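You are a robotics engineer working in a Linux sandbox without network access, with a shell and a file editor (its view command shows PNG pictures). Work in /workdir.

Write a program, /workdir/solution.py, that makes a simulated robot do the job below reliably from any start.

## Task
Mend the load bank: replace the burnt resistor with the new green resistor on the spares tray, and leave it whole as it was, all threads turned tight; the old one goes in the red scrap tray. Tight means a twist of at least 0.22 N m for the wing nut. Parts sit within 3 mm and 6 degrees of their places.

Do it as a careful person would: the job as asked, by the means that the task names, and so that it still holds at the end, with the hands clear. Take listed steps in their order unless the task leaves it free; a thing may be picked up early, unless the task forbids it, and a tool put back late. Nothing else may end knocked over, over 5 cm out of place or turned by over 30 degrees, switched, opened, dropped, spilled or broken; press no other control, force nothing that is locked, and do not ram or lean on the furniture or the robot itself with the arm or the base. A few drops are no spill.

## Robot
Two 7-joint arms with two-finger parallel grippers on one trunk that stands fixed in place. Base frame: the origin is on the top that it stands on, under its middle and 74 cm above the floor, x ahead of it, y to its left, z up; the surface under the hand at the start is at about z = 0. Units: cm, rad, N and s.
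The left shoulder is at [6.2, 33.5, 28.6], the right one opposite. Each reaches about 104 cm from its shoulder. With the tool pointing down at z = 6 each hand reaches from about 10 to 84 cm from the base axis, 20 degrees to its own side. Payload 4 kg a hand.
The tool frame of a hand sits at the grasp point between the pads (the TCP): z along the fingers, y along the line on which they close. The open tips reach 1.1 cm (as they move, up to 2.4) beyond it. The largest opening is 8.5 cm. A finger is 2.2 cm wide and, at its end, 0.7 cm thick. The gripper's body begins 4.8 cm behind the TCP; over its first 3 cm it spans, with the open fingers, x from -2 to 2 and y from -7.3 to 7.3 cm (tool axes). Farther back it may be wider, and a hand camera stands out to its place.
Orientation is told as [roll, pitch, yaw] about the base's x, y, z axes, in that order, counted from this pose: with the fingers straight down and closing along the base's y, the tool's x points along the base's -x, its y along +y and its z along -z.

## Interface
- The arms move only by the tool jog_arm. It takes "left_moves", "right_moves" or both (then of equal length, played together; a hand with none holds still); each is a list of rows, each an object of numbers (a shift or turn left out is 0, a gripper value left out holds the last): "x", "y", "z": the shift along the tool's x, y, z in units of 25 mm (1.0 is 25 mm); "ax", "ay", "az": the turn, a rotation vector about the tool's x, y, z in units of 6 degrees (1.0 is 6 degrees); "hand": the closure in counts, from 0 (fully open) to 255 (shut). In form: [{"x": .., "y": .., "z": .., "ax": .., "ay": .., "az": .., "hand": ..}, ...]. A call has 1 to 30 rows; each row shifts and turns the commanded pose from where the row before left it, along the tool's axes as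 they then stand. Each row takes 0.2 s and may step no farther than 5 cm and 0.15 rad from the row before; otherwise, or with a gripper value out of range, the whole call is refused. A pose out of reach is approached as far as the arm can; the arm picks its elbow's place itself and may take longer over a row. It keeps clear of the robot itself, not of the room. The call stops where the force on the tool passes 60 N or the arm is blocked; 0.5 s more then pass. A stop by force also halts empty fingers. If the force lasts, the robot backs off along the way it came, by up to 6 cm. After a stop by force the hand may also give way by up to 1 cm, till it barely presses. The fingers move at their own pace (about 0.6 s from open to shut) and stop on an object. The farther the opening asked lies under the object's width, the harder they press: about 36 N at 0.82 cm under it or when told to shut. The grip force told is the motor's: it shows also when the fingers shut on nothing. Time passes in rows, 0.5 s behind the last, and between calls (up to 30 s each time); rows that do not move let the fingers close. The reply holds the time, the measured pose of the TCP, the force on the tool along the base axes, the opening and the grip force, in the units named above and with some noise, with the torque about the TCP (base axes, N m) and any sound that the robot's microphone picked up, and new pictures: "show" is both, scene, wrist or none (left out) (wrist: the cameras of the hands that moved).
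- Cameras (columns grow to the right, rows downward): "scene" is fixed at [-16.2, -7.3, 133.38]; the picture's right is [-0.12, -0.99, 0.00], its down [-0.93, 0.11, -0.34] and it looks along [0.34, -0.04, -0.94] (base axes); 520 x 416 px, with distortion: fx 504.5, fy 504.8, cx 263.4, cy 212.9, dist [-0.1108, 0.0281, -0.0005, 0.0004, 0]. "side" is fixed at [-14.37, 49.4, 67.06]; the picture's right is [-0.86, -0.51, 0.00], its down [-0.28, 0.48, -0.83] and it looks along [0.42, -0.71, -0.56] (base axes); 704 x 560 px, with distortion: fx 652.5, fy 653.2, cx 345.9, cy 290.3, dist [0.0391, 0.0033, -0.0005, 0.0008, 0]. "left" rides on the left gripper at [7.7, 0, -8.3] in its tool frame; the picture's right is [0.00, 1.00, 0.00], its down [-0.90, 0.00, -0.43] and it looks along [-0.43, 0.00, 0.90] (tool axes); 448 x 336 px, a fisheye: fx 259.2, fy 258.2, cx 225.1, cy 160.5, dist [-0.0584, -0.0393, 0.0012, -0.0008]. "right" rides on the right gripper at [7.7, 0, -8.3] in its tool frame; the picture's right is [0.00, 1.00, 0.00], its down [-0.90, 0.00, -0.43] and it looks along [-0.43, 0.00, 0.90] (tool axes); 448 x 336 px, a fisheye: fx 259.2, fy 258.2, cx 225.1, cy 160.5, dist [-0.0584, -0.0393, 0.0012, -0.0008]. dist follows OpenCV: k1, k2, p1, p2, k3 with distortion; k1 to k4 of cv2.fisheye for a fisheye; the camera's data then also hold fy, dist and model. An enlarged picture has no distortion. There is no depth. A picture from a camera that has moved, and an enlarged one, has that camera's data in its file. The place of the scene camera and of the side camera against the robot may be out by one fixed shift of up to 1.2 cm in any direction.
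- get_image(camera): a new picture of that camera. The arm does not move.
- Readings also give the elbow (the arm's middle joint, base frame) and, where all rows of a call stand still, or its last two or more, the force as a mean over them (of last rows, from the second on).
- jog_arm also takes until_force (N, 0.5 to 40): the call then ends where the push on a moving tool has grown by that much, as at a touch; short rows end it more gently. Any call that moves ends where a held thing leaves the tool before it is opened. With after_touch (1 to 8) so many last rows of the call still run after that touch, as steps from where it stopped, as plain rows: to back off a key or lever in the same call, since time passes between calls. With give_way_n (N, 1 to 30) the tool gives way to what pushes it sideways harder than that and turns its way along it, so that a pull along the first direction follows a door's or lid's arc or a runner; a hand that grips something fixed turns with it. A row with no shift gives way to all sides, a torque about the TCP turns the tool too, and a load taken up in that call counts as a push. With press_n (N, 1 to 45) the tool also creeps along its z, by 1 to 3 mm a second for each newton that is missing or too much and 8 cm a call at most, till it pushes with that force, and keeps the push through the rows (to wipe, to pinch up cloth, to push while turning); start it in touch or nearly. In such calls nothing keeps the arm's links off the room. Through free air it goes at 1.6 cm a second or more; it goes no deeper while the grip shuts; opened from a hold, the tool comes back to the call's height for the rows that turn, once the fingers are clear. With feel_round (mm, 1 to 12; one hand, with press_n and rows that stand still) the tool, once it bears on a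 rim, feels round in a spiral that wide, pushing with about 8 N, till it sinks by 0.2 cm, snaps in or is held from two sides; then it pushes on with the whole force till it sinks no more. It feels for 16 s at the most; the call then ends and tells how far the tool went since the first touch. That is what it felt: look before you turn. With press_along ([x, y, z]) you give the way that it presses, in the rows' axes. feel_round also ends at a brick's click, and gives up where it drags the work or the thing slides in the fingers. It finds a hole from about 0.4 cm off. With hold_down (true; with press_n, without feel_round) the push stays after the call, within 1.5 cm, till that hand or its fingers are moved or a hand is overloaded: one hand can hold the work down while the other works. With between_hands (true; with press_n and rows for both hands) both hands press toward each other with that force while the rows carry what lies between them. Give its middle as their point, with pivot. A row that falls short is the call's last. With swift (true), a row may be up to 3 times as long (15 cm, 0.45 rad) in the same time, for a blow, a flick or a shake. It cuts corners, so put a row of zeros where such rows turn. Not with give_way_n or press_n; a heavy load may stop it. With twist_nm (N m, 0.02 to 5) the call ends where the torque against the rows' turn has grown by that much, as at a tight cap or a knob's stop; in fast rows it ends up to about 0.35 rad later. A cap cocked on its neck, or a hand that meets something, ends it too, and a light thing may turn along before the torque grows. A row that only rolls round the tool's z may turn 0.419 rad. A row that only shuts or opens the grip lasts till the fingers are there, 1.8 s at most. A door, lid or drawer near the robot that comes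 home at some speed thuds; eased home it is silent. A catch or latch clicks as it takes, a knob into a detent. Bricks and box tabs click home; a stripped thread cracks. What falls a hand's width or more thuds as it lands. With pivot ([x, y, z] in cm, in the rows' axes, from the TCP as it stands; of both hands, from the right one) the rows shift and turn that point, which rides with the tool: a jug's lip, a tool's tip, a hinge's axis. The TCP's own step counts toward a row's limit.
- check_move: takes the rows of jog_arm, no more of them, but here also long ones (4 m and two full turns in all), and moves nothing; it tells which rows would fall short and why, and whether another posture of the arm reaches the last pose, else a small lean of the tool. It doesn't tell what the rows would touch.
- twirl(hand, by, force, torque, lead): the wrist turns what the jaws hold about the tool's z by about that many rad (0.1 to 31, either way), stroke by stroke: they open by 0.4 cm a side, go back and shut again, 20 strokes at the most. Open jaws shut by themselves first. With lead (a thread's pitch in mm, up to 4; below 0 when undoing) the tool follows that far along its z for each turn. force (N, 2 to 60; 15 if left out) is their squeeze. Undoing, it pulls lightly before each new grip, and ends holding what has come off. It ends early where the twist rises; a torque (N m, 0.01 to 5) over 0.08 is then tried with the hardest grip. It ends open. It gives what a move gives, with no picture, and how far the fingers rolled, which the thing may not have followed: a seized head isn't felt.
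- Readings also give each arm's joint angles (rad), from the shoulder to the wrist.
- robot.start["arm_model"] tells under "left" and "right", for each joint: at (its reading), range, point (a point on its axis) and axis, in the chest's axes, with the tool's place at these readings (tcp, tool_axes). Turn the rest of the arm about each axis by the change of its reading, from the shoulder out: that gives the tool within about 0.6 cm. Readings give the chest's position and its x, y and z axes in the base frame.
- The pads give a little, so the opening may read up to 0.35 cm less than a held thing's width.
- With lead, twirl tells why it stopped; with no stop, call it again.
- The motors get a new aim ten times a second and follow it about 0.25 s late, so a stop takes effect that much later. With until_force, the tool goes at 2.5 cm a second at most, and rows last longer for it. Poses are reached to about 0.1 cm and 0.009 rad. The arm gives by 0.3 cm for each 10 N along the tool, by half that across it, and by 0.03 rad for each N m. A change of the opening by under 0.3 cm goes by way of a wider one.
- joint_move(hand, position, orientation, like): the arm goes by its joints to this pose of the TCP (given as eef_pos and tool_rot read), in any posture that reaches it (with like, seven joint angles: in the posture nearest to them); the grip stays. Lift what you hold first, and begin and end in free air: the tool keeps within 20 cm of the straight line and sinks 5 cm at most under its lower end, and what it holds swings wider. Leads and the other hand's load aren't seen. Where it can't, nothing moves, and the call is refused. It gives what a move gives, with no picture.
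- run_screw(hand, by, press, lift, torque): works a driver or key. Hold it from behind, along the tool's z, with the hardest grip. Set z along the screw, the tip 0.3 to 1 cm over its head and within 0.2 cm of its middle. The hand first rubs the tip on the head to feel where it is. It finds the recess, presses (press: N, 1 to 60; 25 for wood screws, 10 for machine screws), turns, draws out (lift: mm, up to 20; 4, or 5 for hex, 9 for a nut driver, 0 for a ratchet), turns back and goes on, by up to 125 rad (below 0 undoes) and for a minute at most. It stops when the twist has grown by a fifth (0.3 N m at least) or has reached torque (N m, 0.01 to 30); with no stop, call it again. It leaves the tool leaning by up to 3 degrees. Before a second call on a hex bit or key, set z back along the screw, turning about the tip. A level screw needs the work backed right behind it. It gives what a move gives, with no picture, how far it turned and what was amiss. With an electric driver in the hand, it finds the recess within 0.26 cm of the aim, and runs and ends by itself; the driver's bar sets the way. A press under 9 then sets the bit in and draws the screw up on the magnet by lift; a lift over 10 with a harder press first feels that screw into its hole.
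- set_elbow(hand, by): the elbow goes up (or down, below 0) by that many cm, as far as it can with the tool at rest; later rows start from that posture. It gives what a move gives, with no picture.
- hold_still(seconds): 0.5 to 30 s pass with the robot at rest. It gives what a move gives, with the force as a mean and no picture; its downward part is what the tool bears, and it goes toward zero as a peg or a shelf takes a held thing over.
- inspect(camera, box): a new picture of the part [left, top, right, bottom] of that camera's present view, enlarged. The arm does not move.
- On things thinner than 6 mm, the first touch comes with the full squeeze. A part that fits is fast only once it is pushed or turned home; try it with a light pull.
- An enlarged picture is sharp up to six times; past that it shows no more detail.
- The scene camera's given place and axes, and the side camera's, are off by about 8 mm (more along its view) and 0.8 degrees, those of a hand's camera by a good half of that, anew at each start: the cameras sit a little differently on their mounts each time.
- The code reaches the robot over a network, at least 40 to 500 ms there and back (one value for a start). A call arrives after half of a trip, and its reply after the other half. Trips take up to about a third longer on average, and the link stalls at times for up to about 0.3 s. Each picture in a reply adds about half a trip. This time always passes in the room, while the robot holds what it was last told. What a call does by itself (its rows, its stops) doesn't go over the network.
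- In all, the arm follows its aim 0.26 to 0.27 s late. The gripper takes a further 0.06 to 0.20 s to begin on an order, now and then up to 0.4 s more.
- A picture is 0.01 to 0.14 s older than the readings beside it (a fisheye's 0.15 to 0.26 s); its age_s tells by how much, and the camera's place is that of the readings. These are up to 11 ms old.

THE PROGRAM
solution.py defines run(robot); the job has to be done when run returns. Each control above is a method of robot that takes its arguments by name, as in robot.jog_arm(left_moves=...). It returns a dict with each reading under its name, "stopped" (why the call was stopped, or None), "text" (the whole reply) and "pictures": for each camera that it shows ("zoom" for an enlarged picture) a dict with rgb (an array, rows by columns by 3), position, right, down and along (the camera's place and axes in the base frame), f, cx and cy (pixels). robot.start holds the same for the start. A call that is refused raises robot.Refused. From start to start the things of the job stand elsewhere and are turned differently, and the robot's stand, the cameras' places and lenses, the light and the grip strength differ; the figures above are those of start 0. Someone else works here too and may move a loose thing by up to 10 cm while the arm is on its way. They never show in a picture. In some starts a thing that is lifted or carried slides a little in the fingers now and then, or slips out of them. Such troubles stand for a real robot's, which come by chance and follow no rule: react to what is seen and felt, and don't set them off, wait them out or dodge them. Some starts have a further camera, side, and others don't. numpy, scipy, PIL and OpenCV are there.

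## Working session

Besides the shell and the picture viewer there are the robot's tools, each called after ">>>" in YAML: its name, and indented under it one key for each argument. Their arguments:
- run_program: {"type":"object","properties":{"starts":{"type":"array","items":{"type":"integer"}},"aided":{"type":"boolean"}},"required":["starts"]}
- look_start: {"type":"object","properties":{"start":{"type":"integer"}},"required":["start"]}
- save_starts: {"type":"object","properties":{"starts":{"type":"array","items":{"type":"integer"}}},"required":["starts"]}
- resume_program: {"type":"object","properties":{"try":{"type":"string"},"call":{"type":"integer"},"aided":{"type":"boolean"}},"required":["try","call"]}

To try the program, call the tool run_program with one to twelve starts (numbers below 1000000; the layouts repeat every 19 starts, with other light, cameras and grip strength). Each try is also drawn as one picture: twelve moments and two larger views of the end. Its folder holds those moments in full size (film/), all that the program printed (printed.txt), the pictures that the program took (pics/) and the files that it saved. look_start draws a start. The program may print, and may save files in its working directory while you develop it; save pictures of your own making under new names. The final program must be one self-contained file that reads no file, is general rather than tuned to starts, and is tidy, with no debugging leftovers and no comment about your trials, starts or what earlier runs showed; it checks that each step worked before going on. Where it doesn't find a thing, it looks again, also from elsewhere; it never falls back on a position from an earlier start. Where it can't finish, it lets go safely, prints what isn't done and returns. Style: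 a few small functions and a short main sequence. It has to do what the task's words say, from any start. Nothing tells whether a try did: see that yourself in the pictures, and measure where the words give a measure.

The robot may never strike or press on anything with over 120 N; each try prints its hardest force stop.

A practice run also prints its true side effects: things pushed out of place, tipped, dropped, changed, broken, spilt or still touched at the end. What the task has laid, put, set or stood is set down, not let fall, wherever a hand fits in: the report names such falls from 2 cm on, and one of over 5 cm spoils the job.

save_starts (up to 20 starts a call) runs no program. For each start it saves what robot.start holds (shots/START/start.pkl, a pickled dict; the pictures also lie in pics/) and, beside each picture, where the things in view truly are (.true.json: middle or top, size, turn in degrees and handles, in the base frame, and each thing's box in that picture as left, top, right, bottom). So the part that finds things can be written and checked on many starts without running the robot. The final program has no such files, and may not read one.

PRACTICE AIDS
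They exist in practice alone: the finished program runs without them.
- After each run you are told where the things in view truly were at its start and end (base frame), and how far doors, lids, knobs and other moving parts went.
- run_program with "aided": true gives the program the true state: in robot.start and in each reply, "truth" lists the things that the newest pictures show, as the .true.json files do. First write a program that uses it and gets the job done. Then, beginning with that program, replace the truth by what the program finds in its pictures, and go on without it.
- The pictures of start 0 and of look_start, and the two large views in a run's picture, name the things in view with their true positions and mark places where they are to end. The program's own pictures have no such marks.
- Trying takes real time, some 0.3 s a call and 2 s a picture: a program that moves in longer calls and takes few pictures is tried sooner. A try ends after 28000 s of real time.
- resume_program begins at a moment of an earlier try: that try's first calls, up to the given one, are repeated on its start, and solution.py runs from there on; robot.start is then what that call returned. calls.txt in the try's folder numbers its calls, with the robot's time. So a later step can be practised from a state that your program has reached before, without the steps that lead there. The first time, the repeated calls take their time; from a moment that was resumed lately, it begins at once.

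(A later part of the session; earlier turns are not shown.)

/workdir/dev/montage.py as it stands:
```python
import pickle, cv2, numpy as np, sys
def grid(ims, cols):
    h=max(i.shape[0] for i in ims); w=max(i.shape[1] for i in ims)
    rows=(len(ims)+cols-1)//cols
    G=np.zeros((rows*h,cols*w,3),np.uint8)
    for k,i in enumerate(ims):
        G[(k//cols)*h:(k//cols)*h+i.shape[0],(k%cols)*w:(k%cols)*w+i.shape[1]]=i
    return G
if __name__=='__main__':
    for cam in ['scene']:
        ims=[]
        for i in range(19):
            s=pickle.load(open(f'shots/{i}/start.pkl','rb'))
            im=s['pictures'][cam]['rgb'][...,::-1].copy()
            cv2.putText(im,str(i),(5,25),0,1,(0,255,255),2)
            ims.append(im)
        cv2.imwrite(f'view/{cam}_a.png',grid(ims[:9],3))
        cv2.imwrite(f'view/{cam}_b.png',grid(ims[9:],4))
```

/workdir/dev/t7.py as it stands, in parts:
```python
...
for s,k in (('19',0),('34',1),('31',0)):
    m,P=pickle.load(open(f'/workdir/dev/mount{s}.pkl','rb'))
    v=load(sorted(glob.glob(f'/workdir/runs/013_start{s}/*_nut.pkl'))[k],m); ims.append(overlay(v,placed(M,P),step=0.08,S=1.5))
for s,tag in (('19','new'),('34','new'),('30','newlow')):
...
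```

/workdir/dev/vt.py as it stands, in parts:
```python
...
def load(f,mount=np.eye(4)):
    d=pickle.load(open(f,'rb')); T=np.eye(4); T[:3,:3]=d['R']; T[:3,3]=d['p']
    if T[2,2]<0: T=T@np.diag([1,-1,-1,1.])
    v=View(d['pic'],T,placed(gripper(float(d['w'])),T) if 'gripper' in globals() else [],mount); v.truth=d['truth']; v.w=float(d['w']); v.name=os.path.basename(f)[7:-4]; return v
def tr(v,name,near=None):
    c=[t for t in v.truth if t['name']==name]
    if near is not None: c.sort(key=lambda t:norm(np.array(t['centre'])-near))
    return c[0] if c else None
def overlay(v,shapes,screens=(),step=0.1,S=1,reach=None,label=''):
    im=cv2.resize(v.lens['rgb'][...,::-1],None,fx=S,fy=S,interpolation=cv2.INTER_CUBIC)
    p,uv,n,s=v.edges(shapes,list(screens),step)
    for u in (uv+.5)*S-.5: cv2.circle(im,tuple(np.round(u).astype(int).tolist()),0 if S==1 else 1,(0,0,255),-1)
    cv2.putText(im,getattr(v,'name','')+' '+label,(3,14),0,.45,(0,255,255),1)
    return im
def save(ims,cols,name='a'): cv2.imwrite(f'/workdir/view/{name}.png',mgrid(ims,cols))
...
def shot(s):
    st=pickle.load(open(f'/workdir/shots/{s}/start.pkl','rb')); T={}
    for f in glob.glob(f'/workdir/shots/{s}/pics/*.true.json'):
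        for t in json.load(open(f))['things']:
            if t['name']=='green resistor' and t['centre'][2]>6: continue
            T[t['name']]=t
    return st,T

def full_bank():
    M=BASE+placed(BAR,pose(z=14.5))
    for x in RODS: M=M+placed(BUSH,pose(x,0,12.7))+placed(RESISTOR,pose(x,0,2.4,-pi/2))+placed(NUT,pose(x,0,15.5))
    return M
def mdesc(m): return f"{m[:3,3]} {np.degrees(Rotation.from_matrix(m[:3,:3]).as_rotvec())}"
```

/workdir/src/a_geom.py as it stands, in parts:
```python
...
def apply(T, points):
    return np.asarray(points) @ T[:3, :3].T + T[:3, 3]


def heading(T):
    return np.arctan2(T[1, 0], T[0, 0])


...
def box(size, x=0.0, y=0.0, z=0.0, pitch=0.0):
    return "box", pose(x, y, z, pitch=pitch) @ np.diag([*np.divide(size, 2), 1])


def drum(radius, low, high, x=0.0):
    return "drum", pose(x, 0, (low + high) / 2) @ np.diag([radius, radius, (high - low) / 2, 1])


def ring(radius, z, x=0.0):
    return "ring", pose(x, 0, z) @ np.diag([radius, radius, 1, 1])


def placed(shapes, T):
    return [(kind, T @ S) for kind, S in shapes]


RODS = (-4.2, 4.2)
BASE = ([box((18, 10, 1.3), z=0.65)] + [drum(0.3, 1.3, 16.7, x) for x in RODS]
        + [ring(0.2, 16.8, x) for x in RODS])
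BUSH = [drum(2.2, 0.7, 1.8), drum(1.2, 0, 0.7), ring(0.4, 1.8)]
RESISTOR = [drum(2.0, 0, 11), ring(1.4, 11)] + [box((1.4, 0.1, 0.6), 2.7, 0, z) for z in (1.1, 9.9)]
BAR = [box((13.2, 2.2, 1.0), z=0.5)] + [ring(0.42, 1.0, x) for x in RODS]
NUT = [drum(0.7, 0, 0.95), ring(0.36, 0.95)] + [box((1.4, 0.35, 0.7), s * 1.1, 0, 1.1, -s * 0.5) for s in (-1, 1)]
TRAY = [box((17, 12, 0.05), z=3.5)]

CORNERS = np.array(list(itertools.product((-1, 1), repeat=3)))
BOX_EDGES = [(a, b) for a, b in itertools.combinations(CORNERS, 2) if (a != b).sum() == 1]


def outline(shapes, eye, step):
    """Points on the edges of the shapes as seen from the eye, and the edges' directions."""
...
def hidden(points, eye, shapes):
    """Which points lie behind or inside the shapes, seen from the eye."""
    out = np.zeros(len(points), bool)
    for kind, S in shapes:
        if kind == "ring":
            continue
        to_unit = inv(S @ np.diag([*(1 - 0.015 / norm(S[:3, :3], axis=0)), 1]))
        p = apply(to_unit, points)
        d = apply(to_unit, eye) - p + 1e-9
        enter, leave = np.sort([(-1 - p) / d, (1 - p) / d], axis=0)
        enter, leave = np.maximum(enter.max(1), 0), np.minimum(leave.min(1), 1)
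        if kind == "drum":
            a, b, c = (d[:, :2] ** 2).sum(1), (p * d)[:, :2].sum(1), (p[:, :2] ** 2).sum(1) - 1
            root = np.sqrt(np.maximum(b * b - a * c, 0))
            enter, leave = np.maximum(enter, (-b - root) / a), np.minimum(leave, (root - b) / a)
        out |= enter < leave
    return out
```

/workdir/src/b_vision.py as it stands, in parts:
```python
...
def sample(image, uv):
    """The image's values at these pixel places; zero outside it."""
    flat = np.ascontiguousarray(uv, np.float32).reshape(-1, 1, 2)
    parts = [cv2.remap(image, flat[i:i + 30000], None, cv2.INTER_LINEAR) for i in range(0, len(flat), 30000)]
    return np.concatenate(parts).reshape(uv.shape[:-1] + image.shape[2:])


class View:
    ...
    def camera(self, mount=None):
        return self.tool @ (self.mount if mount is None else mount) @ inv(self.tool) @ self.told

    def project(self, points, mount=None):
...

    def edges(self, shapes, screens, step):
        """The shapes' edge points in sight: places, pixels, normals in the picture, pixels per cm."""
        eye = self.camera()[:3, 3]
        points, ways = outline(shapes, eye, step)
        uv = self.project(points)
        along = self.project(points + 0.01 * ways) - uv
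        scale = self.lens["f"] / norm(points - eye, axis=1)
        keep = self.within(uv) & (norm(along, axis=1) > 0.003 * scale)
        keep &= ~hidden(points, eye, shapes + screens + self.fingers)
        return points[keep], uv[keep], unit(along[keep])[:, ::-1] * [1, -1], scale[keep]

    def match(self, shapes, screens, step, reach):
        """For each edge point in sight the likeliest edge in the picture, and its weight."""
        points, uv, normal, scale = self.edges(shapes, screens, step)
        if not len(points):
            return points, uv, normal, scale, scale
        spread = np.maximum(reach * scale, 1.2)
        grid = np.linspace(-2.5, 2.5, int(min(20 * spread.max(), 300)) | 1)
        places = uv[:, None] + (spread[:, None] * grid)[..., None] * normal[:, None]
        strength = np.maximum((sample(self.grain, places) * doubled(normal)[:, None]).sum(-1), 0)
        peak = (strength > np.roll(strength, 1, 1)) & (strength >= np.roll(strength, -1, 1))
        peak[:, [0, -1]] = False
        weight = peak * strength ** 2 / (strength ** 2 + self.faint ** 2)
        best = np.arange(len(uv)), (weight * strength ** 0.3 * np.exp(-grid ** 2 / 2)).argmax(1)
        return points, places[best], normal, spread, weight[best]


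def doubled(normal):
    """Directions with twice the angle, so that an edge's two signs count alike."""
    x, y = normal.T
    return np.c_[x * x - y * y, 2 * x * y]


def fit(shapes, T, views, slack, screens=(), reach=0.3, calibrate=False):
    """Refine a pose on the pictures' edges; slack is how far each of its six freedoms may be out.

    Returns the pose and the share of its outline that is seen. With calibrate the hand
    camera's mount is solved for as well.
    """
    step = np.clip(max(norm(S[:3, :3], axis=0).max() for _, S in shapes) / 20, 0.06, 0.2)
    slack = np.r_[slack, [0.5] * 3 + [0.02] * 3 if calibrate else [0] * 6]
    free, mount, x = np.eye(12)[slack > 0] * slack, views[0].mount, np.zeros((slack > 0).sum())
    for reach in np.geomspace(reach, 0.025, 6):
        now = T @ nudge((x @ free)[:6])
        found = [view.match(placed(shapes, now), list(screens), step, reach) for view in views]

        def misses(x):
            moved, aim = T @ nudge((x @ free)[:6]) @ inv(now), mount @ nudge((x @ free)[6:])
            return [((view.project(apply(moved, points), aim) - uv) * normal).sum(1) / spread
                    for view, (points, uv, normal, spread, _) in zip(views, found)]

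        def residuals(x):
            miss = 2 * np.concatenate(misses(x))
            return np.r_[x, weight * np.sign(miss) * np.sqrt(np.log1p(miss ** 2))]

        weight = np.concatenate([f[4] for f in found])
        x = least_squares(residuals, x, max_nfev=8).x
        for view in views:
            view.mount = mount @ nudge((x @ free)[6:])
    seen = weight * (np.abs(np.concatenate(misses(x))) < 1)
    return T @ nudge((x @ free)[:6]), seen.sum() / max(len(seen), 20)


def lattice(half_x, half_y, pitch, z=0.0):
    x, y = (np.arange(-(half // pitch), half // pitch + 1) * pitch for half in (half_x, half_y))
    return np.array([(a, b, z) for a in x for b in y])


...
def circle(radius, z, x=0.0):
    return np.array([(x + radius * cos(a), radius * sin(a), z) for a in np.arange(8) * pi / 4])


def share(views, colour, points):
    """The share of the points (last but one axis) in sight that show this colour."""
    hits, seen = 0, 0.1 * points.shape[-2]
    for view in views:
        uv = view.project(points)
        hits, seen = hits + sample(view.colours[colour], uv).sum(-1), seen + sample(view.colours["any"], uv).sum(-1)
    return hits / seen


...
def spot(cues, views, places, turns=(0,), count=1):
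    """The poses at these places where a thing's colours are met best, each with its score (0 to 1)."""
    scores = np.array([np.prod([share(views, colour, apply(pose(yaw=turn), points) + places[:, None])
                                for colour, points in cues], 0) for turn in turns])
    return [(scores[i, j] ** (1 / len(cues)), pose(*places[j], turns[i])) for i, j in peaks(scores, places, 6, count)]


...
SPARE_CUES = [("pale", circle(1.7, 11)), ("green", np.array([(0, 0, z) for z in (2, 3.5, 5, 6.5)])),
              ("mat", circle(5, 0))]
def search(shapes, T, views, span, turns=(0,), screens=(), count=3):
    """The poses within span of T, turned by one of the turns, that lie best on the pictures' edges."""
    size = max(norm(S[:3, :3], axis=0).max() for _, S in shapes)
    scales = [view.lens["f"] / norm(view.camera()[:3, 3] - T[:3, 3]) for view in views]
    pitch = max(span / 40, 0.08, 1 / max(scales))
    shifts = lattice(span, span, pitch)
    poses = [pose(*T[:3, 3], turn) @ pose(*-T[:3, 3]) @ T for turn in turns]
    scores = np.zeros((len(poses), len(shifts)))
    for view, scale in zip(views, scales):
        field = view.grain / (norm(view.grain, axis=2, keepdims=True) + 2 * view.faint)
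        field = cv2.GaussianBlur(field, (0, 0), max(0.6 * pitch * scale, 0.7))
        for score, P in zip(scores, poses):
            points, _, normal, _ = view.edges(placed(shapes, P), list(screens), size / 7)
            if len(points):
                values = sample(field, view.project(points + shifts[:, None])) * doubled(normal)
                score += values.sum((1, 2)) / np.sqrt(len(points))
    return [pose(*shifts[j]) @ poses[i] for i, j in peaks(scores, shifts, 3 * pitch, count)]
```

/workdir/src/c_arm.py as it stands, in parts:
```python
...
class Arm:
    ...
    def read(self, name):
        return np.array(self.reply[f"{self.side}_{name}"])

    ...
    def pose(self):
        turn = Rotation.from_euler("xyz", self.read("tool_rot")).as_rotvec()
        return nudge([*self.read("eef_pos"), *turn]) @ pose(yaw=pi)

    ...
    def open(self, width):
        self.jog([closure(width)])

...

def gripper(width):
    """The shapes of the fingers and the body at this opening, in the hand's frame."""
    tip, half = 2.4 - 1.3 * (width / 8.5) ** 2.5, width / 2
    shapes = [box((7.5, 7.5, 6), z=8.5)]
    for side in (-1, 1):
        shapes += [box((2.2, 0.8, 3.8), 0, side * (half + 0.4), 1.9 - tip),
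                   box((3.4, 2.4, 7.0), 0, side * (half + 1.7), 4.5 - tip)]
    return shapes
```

View /workdir/view/a.png

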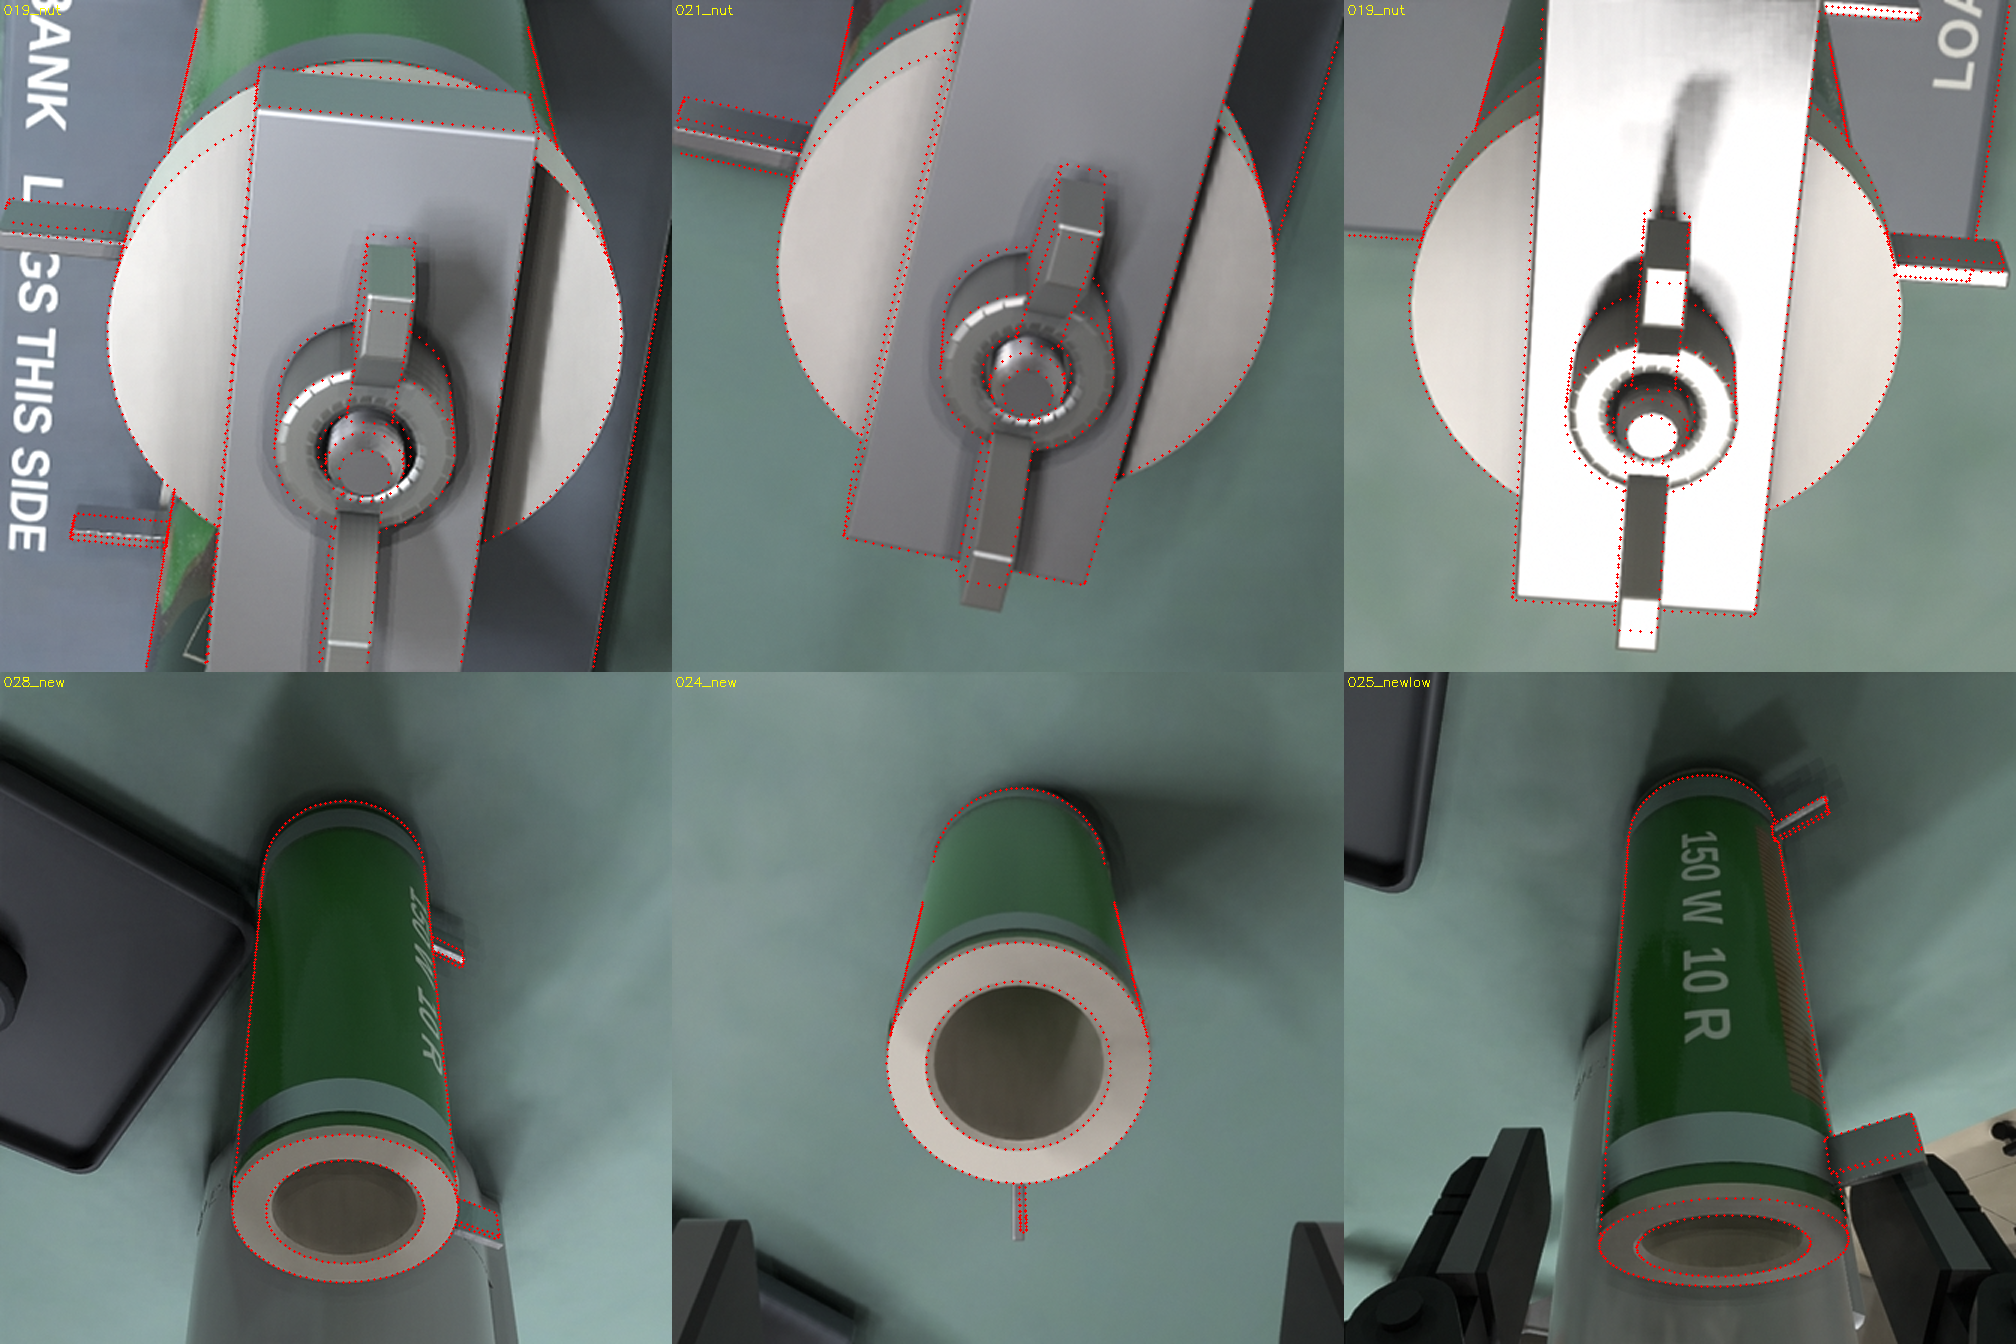

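```bash
cd /workdir; cat > dev/t8.py <<'EOF'
from vt import *
M=full_bank(); S=['19','37','34','31','30','33']
def score(items,make):
    tot=n=0
    for v,T,scr in items:
        p,uv,nn,sc=v.edges(placed(make,T),scr,0.05)
        if len(p):
            s=(sample(v.grain,uv)*doubled(nn)).sum(-1); s=np.maximum(s,0); tot+=(s/(s+3*v.faint)).sum(); n+=len(p)
    return tot/n
def tune(name,items,make,x,steps):
    x=np.array(x,float); s0=score(items,make(*x))
    for it in range(3):
        for i in range(len(x)):
            c=[x+np.eye(len(x))[i]*d*steps[i]/(it+1) for d in np.arange(-4,5)]
            x=c[int(np.argmax([score(items,make(*y)) for y in c]))]
    print(name,x,round(s0,3),round(score(items,make(*x)),3),flush=True)
nuts=[];res=[];plate=[];lugs=[]
for s in S:
    m,P=pickle.load(open(f'/workdir/dev/mount{s}.pkl','rb'))
    for k,f in enumerate(sorted(glob.glob(f'/workdir/runs/013_start{s}/*_nut.pkl'))):
        v=load(f,m); nuts.append((v,P@pose(RODS[k],0,15.5),[]))
        lugs.append((v,P@pose(RODS[k],0,2.4,-pi/2),placed(BUSH,P@pose(RODS[k],0,12.7))+placed(RESISTOR[:1],P@pose(RODS[k],0,2.4))))
    for f in sorted(glob.glob(f'/workdir/runs/013_start{s}/*_cal.pkl'))[::2]: plate.append((load(f,m),P,placed(M[1:],P)))
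    for f in glob.glob(f'/workdir/runs/013_start{s}/*_new.pkl'):
        v=load(f,m); t=[t for t in v.truth if t['name']=='green resistor' and t['centre'][2]<6][0]; T=pose(*t['centre'][:2],0,np.radians(t['yaw']-90))@pose(-.7)
        T2,q=fit(RESISTOR[:2],T,[v],[1,1,0,0,0,0]); res.append((v,T2,placed(RESISTOR[:1],T2)))
if sys.argv[1]=='a':
    tune('hub',nuts,lambda r,h:[ring(r,h)],[.68,1.0],[.01,.03])
    tune('hubside',nuts,lambda r,h:[drum(r,0,h)],[.7,0.95],[.01,.03])
    tune('hole',nuts,lambda r,h:[ring(r,h)],[.44,1.0],[.01,.02])
    tune('hole2',nuts,lambda r,h:[ring(r,h)],[.34,.9],[.01,.02])
    tune('tip',nuts,lambda r,h:[ring(r,h)],[.2,1.3],[.01,.03])
    tune('wing',nuts,lambda l,t,h,x,z,p:[drum(.7,0,.95)]+[box((l,t,h),s*x,0,z,-s*p) for s in (-1,1)],[1.4,.32,.8,1.1,1.15,.5],[.05,.01,.04,.03,.04,.04])
else:
    tune('plate',plate,lambda a,b,h:[box((a,b,h),z=h/2)],[18,10,1.3],[.03,.03,.05])
    tune('lug',lugs,lambda t,h,z,l:[box((l,t,h),2+l/2,0,z)],[.16,.8,10,1.4],[.02,.05,.05,.03])
    tune('lug2',res,lambda t,h,z,l:[box((l,t,h),2+l/2,0,z)],[.16,.8,10,1.4],[.02,.05,.05,.03])
    tune('luglow',res,lambda z:[box((1.4,.16,.8),2.7,0,z)],[1],[.08])
    tune('rim',res,lambda r,h:[ring(r,h)],[2,11],[.01,.03])
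    tune('bore',res,lambda r,h:[ring(r,h)],[1.4,11],[.01,.03])
    tune('bore2',res,lambda r,h:[ring(r,h)],[1.27,10.87],[.01,.03])
    tune('bushtop',lugs and [(v,T,placed(BAR,T@pose(0,0,12.1,pi/2))) for v,T,_ in lugs],lambda r,h:[ring(r,h)],[2.2,12.1],[.01,.03])
EOF
cd dev; export OMP_NUM_THREADS=1; (python3 t8.py a > /tmp/o1 & python3 t8.py b > /tmp/o2; wait); cat /tmp/o1 /tmp/o2
cat > t9.py <<'EOF'
from vt import *
ims=[]; m,P=pickle.load(open(f'/workdir/dev/mount31.pkl','rb'))
for f in sorted(glob.glob(f'/workdir/runs/013_start31/*_hand.pkl'))+sorted(glob.glob(f'/workdir/runs/013_start31/*_full.pkl'))[:1]:
    v=load(f,m); sh=v.fingers; v.fingers=[]; v.lens['rgb']=(255*(v.lens['rgb']/255.)**.6).astype(np.uint8); ims.append(overlay(v,sh,step=0.12,S=1.5,label=str(v.w)))
save(ims,3)
EOF
python3 t9.py
```

```text
hub [0.693 0.945] 0.434 0.483
hubside [0.692 0.95 ] 0.48 0.494
hole [0.39 0.94] 0.492 0.735
hole2 [0.39 0.94] 0.501 0.735
tip [0.205 1.31 ] 0.507 0.523
wing [1.383 0.332 0.86  1.145 1.257 0.42 ] 0.408 0.426
plate [17.83   9.895  1.067] 0.558 0.606
lug [0.013 0.775 9.892 1.46 ] 0.259 0.659
lug2 [ 0.173  0.933 10.017  1.37 ] 0.501 0.576
luglow [0.84] 0.412 0.597
rim [ 2.008 11.   ] 0.736 0.741Traceback (most recent call last):
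  File "/workdir/dev/t8.py", line 40, in <module>
    tune('bore',res,lambda r,h:[ring(r,h)],[1.4,11],[.01,.03])
    ~~~~^^^^^^^^^^^^^^^^^^^^^^^^^^^^^^^^^^^^^^^^^^^^^^^^^^^^^^
  File "/workdir/dev/t8.py", line 15, in tune
    x=c[int(np.argmax([score(items,make(*y)) for y in c]))]
                       ~~~~~^^^^^^^^^^^^^^^^
  File "/workdir/dev/t8.py", line 9, in score
    return tot/n
           ~~~^~
ZeroDivisionError: division by zero
```

View /workdir/view/a.png

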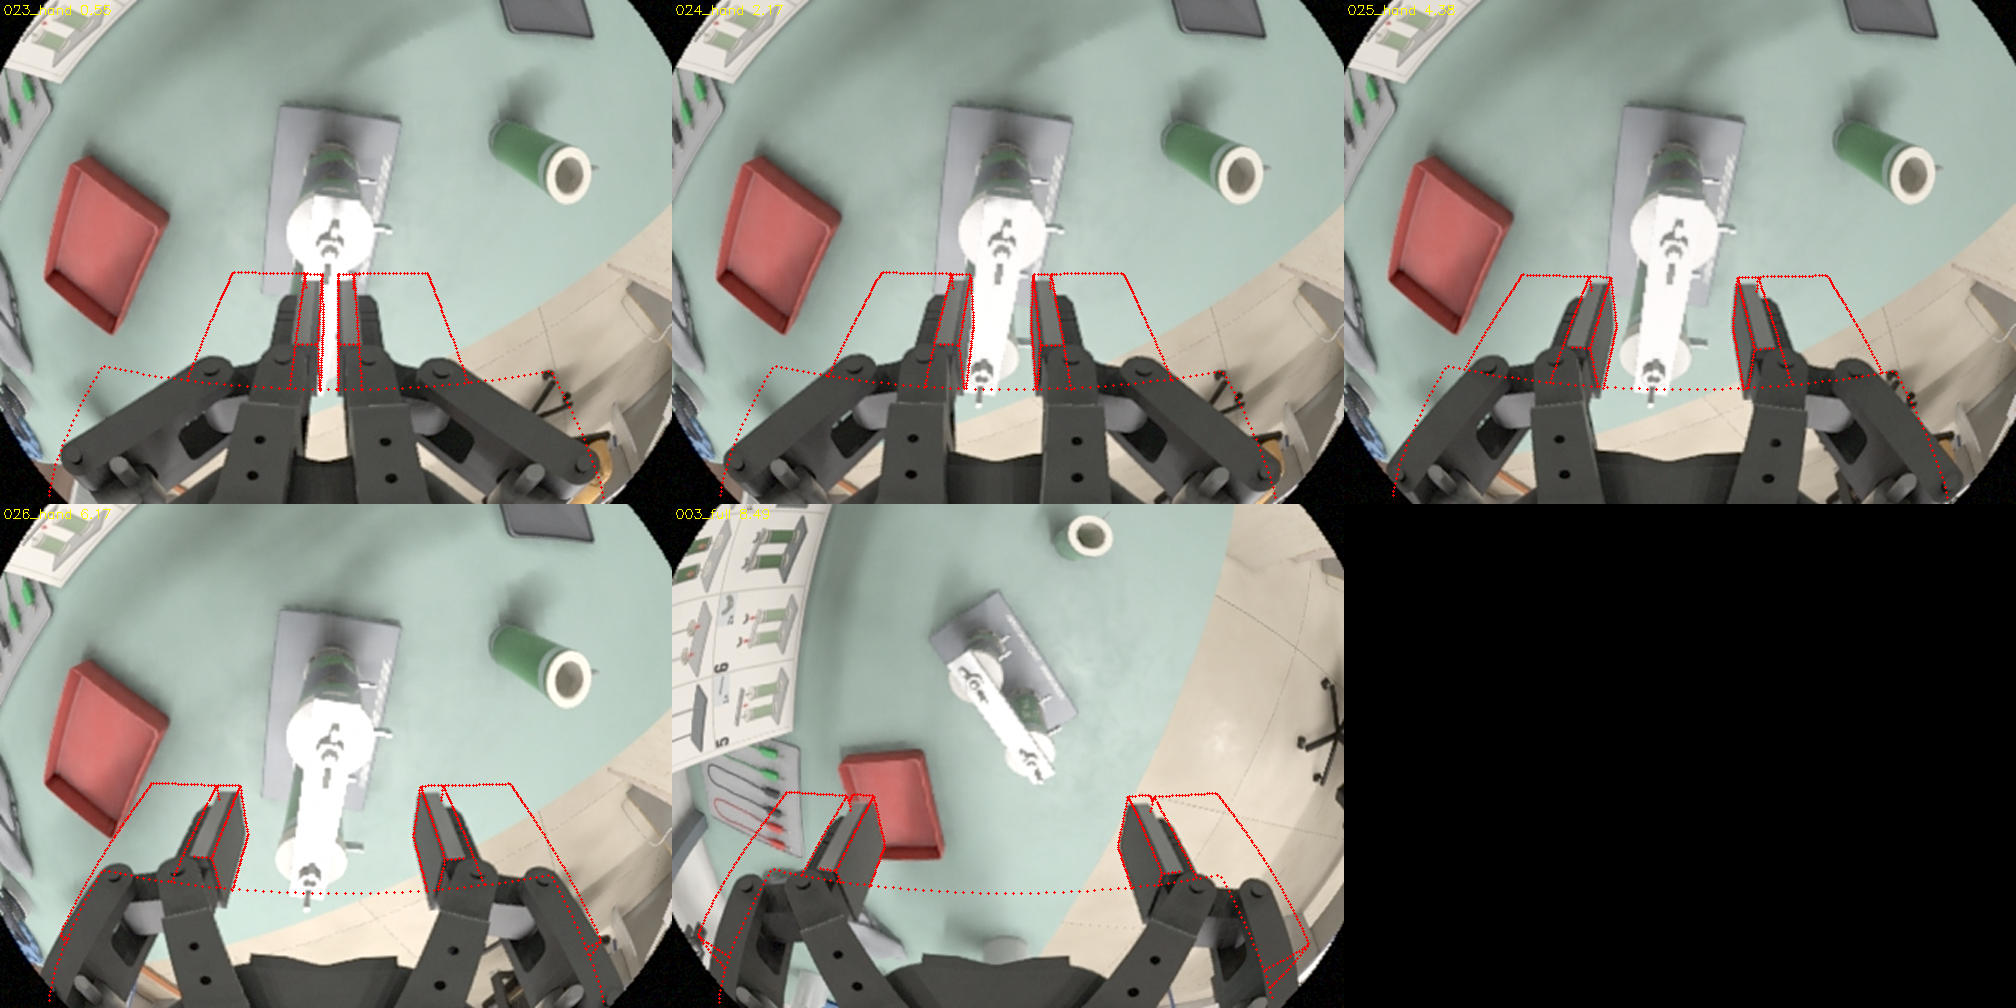

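```bash
cd /workdir/dev; python3 - <<'EOF'
s=open('t8.py').read()
a=s.index("if sys.argv[1]=='a':")
s=s[:a]+'''if sys.argv[1]=='a':
    def W(l,h,p,t=.32): return [drum(.7,0,.95)]+[box((l,t,h),s*(1.8-l/2*cos(p)-h/2*sin(p)),0,1.8-l/2*sin(p)-h/2*cos(p),-s*p) for s in (-1,1)]
    r=sorted([(score(nuts,W(l,h,p)),l,h,p) for l in (1.1,1.3,1.5) for h in np.arange(.4,1.0,.1) for p in np.arange(.3,.95,.08)])[::-1]; print(np.array(r[:5]))
    tune('wing',nuts,W,[*r[0][1:],.32],[.04,.02,.02,.01])
else:
    res=[(v,T,[]) for v,T,_ in res]
    tune('bore',res,lambda r,h:[ring(r,h)],[1.4,11],[.01,.02])
    tune('bore2',res,lambda r,h:[ring(r,h)],[1.27,10.87],[.01,.03])
    tune('bushtop',[(v,T,placed(BAR,T@pose(0,0,12.1,pi/2))) for v,T,_ in lugs],lambda r,h:[ring(r,h)],[2.2,12.1],[.01,.03])
    for s in S:
        m,P=pickle.load(open(f'/workdir/dev/mount{s}.pkl','rb'))
        vs=[load(f,m) for f in sorted(glob.glob(f'/workdir/runs/013_start{s}/*_full.pkl'))]
        for v in vs: v.fingers=[]; v.told=inv(v.tool)@v.told; v.tool=np.eye(4)
        pads=[box((2.2,.7,3.75),0,sd*(4.25+.35),1.875-1.0) for sd in (-1,1)]
        T,q=fit(pads,np.eye(4),vs,[1,1,1,0,0,0],reach=.2); print(s,T[:3,3],q)
'''
open('t8.py','w').write(s)
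EOF
export OMP_NUM_THREADS=1; (python3 t8.py a > /tmp/o1 & python3 t8.py b > /tmp/o2; wait); cat /tmp/o1 /tmp/o2
```

```text
[[0.441 1.5   0.7   0.94 ]
 [0.438 1.3   0.7   0.94 ]
 [0.438 1.5   0.8   0.94 ]
 [0.436 1.3   0.8   0.94 ]
 [0.433 1.1   0.7   0.94 ]]
wing [1.467 0.73  0.99  0.34 ] 0.441 0.477
bore [ 1.392 11.037] 0.55 0.579
bore2 [ 1.295 10.875] 0.733 0.788
bushtop [ 2.195 12.145] 0.64 0.678
19 [ 0.122  0.006 -0.036] 0.45292862597732275
37 [ 0.089 -0.014 -0.016] 0.49358705807740294
34 [ 0.109  0.052 -0.058] 0.4078758953360558
31 [0.125 0.012 0.001] 0.44908354765979464
30 [ 0.057  0.002 -0.05 ] 0.488578177425746
33 [ 0.104 -0.    -0.068] 0.4479502022399683
```

```bash
cd /workdir; python3 - <<'EOF'
s=open('src/a_geom.py').read()
a=s.index('RODS = '); b=s.index('CORNERS =')
s=s[:a]+'''RODS = (-4.2, 4.2)
ROD_TOP = 16.8
PLATE = [box((17.9, 9.92, 1.15), z=0.575)]
STUDS = [shape for x in RODS for shape in (drum(0.3, 1.3, ROD_TOP - 0.1, x), ring(0.2, ROD_TOP, x))]
BUSH = [drum(2.2, 0.7, 1.8), drum(1.2, 0, 0.7), ring(0.42, 1.8)]
TUBE = [drum(2.0, 0, 11), ring(1.295, 10.88)]
LUGS = [box((1.4, 0.17, 0.8), 2.7, 0, z) for z in (0.95, 10.05)]
BAR = [box((13.2, 2.2, 1.0), z=0.5)] + [ring(0.42, 1.0, x) for x in RODS]
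NUT = [drum(0.695, 0, 0.95), ring(0.39, 0.95)] + [box((1.5, 0.33, 0.72), s * 1.08, 0, 0.98, -s * 0.97) for s in (-1, 1)]
TRAY = [wall for s in (-1, 1) for wall in (box((17, 0.5, 3.5), 0, s * 5.75, 1.75), box((0.5, 11, 3.5), s * 8.25, 0, 1.75))]

'''+s[b:]
s=s.replace('''        if kind == "ring":
            continue
''','''        if kind == "ring":
            continue
''')
open('src/a_geom.py','w').write(s)

s=open('src/b_vision.py').read()
s=s.replace('''    def edges(self, shapes, screens, step):
        """The shapes' edge points in sight: places, pixels, normals in the picture, pixels per cm."""
        eye = self.camera()[:3, 3]
        points, ways = outline(shapes, eye, step)
''','''    def scale(self, points):
        """Pixels per cm at these points."""
        return self.lens["f"] / norm(points - self.camera()[:3, 3], axis=-1)

    def edges(self, shapes, screens, step):
        """The shapes' edge points in sight: places, pixels, normals in the picture, pixels per cm."""
        eye = self.camera()[:3, 3]
        points, ways = outline(shapes, eye, step)
''').replace('''        scale = self.lens["f"] / norm(points - eye, axis=1)
''','''        scale = self.scale(points)
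''').replace('''    def match(self, shapes, screens, step, reach):''','''    def match(self, shapes, screens, reach):''').replace('''        points, uv, normal, scale = self.edges(shapes, screens, step)
        if not len(points):
            return points, uv, normal, scale, scale
''','''        points, uv, normal, scale = self.edges(shapes, screens, min(6 / self.scale(shapes[0][1][:3, 3]), 0.3))
        if not len(points):
            return points, uv, normal, scale, scale
''').replace('''    step = np.clip(max(norm(S[:3, :3], axis=0).max() for _, S in shapes) / 20, 0.06, 0.2)
''','').replace("list(screens), step, reach)","list(screens), reach)").replace('''            return np.r_[x, weight * np.sign(miss) * np.sqrt(np.log1p(miss ** 2))]

        weight = np.concatenate([f[4] for f in found])
''','''            return np.r_[x, trust * np.sign(miss) * np.sqrt(np.log1p(miss ** 2))]

        weight = np.concatenate([f[4] for f in found])
        trust = np.concatenate([f[4] * np.sqrt(40 / max(len(f[4]), 40)) for f in found])
''').replace('''    scales = [view.lens["f"] / norm(view.camera()[:3, 3] - T[:3, 3]) for view in views]
''','''    scales = [view.scale(T[:3, 3]) for view in views]
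''').replace('''def share(views, colour, points):
    """The share of the points (last but one axis) in sight that show this colour."""
    hits, seen = 0, 0.1 * points.shape[-2]
    for view in views:
        uv = view.project(points)
''','''def share(views, colour, points, screens=None):
    """The share of the points (last but one axis) in sight that show this colour."""
    hits, seen = 0, 0.1 * points.shape[-2]
    for view in views:
        uv = view.project(points)
        if screens:
            uv[hidden(points, view.camera()[:3, 3], screens)] = -9
''')
open('src/b_vision.py','w').write(s)
s=open('src/c_arm.py').read()
a=s.index('def gripper(')
s=s[:a]+'''def gripper(width):
    """The shapes of the fingers and the body at this opening, in the hand's frame."""
    tip, half = 2.3 - 1.3 * (width / 8.5) ** 2.5, width / 2
    shapes = [box((7.5, 7.5, 6), z=10)]
    for side in (-1, 1):
        shapes += [box((2.4, 0.75, 3.8), 0, side * (half + 0.375), 1.9 - tip),
                   box((2.0, 1.0, 3.6), 0, side * (half + 1.0), 2.2 - tip),
                   box((3.6, 4.4, 6.0), 0, side * (half + 2.2), 6.3 - tip)]
    return shapes
'''
open('src/c_arm.py','w').write(s)
s=open('dev/vt.py').read()
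s=s.replace("def full_bank():","BASE=PLATE+STUDS; RESISTOR=TUBE+LUGS\ndef full_bank():")
open('dev/vt.py','w').write(s)
EOF
cat > dev/t6.py <<'EOF'
from vt import *
M=full_bank(); rng=np.random.default_rng(1)
for s in sys.argv[1:]:
    vs=[load(f) for f in sorted(glob.glob(f'/workdir/runs/013_start{s}/*_cal.pkl'))][:-2]
    t=tr(vs[0],'load bank base'); T=pose(*t['centre'][:2],0,np.radians(t['yaw'])); t0=time.time()
    P,q=fit(M,search(M,T,vs[:1],2,count=1)[0],vs[:1],[1,1,0,0,0,.1])
    for reach in (1.0,0.2): P,q=fit(M,P,vs,[1,1,0,0,0,.1],reach=reach,calibrate=True)
    m=vs[0].mount; print(s,len(vs),t['centre'][:2],t['yaw'],P[:2,3],'%.2f'%np.degrees(heading(P)),'%.2f'%q,mdesc(m),'%.0fs'%(time.time()-t0))
    pickle.dump((m,P),open(f'/workdir/dev/mount{s}.pkl','wb'))
    vs=[load(f,m) for f in sorted(glob.glob(f'/workdir/runs/013_start{s}/*_cal.pkl'))]
    scr=placed(M[5:],P)
    print('   plate',[np.r_[(D:=inv(P)@fit(PLATE,P,[v],[1,1,0,0,0,.1],scr,reach=.15)[0])[:2,3],np.degrees(heading(D))].round(2).tolist() for v in vs])
    L=[sh for x in RODS for sh in placed(LUGS,pose(x,0,2.4,-pi/2))]; body=placed([m_ for m_ in M if not(m_[0]=='box' and abs(norm(m_[1][:3,1])-.085)<.01)],P)
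    print('   lugs',[round(fit(L,P@pose(yaw=a),vs,[.05,.05,0,0,0,0],body,reach=.05)[1],2) for a in (0,pi)],
      'green',[share(vs,'green',apply(P,np.vstack([circle(2.05,z,x) for z in np.arange(4.5,11.6,.5)])),placed(M,P)).round(2) for x in RODS])
    gl=[load(f,m) for f in sorted(glob.glob(f'/workdir/runs/013_start{s}/*_full.pkl'))]; t0=time.time()
    pl=lattice(45,45,.7)+P[:3,3]; print('   spare',[(round(q,2),T[:2,3].round(1).tolist()) for q,T in spot(SPARE_CUES,gl,pl,count=3)],'%.0fs'%(time.time()-t0))
EOF
cd dev; export OMP_NUM_THREADS=1; (python3 t6.py 19 37 34 > /tmp/o1 & python3 t6.py 31 30 33 > /tmp/o2; wait); cat /tmp/o1 /tmp/o2 | sed 's/np.float[0-9]*//g'
```

```text
19 6 [27.6, -13.7] -99.0 [ 27.696 -13.631] -98.86 0.78 [0.179 0.092 0.017] [ 0.276 -0.233  0.108] 10s
   plate [[0.07, 0.04, 0.03], [0.11, -0.04, 0.19], [-0.0, 0.07, 0.0], [-0.04, 0.02, -0.0], [-0.05, -0.04, 0.02], [0.09, 0.02, -0.01], [0.0, 0.01, 0.02], [0.06, 0.05, -0.03]]
   lugs [(0.79), (0.13)] green [(0.33), (0.11)]
   spare [((0.77), [13.0, -43.0]), ((0.57), [41.7, -17.8]), ((0.56), [41.0, -7.3])] 1s
37 5 [19.4, -16.3] -114.0 [ 19.445 -16.391] -114.31 0.78 [ 0.425 -0.212  0.779] [ 0.081 -0.154  0.33 ] 7s
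   plate [[0.06, 0.02, -0.01], [0.08, 0.01, 0.11], [0.08, 0.02, -0.05], [-0.02, -0.02, 0.04], [0.09, 0.0, 0.02], [0.11, -0.03, -0.16], [0.08, 0.01, -0.12]]
   lugs [(0.75), (0.13)] green [(0.19), (0.11)]
   spare [((0.89), [29.9, -31.8]), ((0.55), [46.7, -22.7]), ((0.49), [45.3, 10.9])] 1s
34 6 [13.4, -6.8] -82.0 [13.353 -6.806] -82.40 0.71 [0.141 0.083 1.07 ] [0.187 0.197 0.144] 8s
   plate [[0.03, 0.02, 0.01], [0.05, -0.01, 0.23], [0.03, 0.06, -0.09], [0.05, 0.0, 0.14], [-0.01, -0.03, -0.17], [0.06, -0.03, 0.51], [0.07, -0.04, 0.53], [0.04, -0.07, 0.25]]
   lugs [(0.71), (0.12)] green [(0.33), (0.13)]
   spare [((0.91), [31.6, -9.6]), ((0.67), [43.5, 10.7]), ((0.44), [47.0, -18.0])] 1s
31 6 [53.7, -59.7] 4.0 [ 53.617 -59.622] 4.13 0.73 [ 0.308 -0.306  0.965] [-0.125 -0.298  0.096] 10s
   plate [[0.09, 0.1, 0.04], [0.02, 0.0, 0.15], [0.07, 0.03, -0.08], [0.04, 0.1, -0.11], [0.07, 0.01, 0.04], [0.08, -0.04, 0.13], [0.08, -0.08, 0.17], [0.07, -0.11, 0.1]]
   lugs [(0.81), (0.15)] green [(0.26), (0.12)]
   spare [((0.76), [64.1, -74.3]), ((0.57), [83.7, -47.0]), ((0.49), [76.7, -40.0])] 1s
30 6 [21.2, -14.3] -57.0 [ 21.239 -14.281] -57.00 0.73 [-0.565  0.416 -0.554] [-0.123 -0.182 -0.221] 9s
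   plate [[0.02, -0.01, 0.17], [0.09, -0.05, 0.05], [0.12, 0.07, -0.63], [0.02, -0.04, 0.2], [0.03, -0.04, -0.07], [0.02, -0.12, 0.11], [0.04, -0.03, 0.25], [-0.0, -0.06, 0.25]]
   lugs [(0.78), (0.11)] green [(0.25), (0.15)]
   spare [((0.67), [12.8, -40.9]), ((0.62), [45.7, -12.2]), ((0.55), [46.4, -22.7])] 1s
33 6 [16.3, -12.8] -95.0 [ 16.288 -12.77 ] -94.79 0.74 [-0.335 -0.114  0.152] [-0.202 -0.1   -0.025] 8s
   plate [[0.05, 0.03, 0.07], [0.08, 0.01, 0.36], [0.01, 0.08, 0.01], [0.06, 0.04, -0.01], [-0.02, -0.01, 0.07], [0.08, -0.0, -0.05], [0.08, -0.02, 0.12], [0.06, -0.0, 0.02]]
   lugs [(0.75), (0.12)] green [(0.29), (0.12)]
   spare [((0.74), [26.8, -16.3]), ((0.55), [46.4, -12.8]), ((0.46), [44.3, 20.8])] 1s
```

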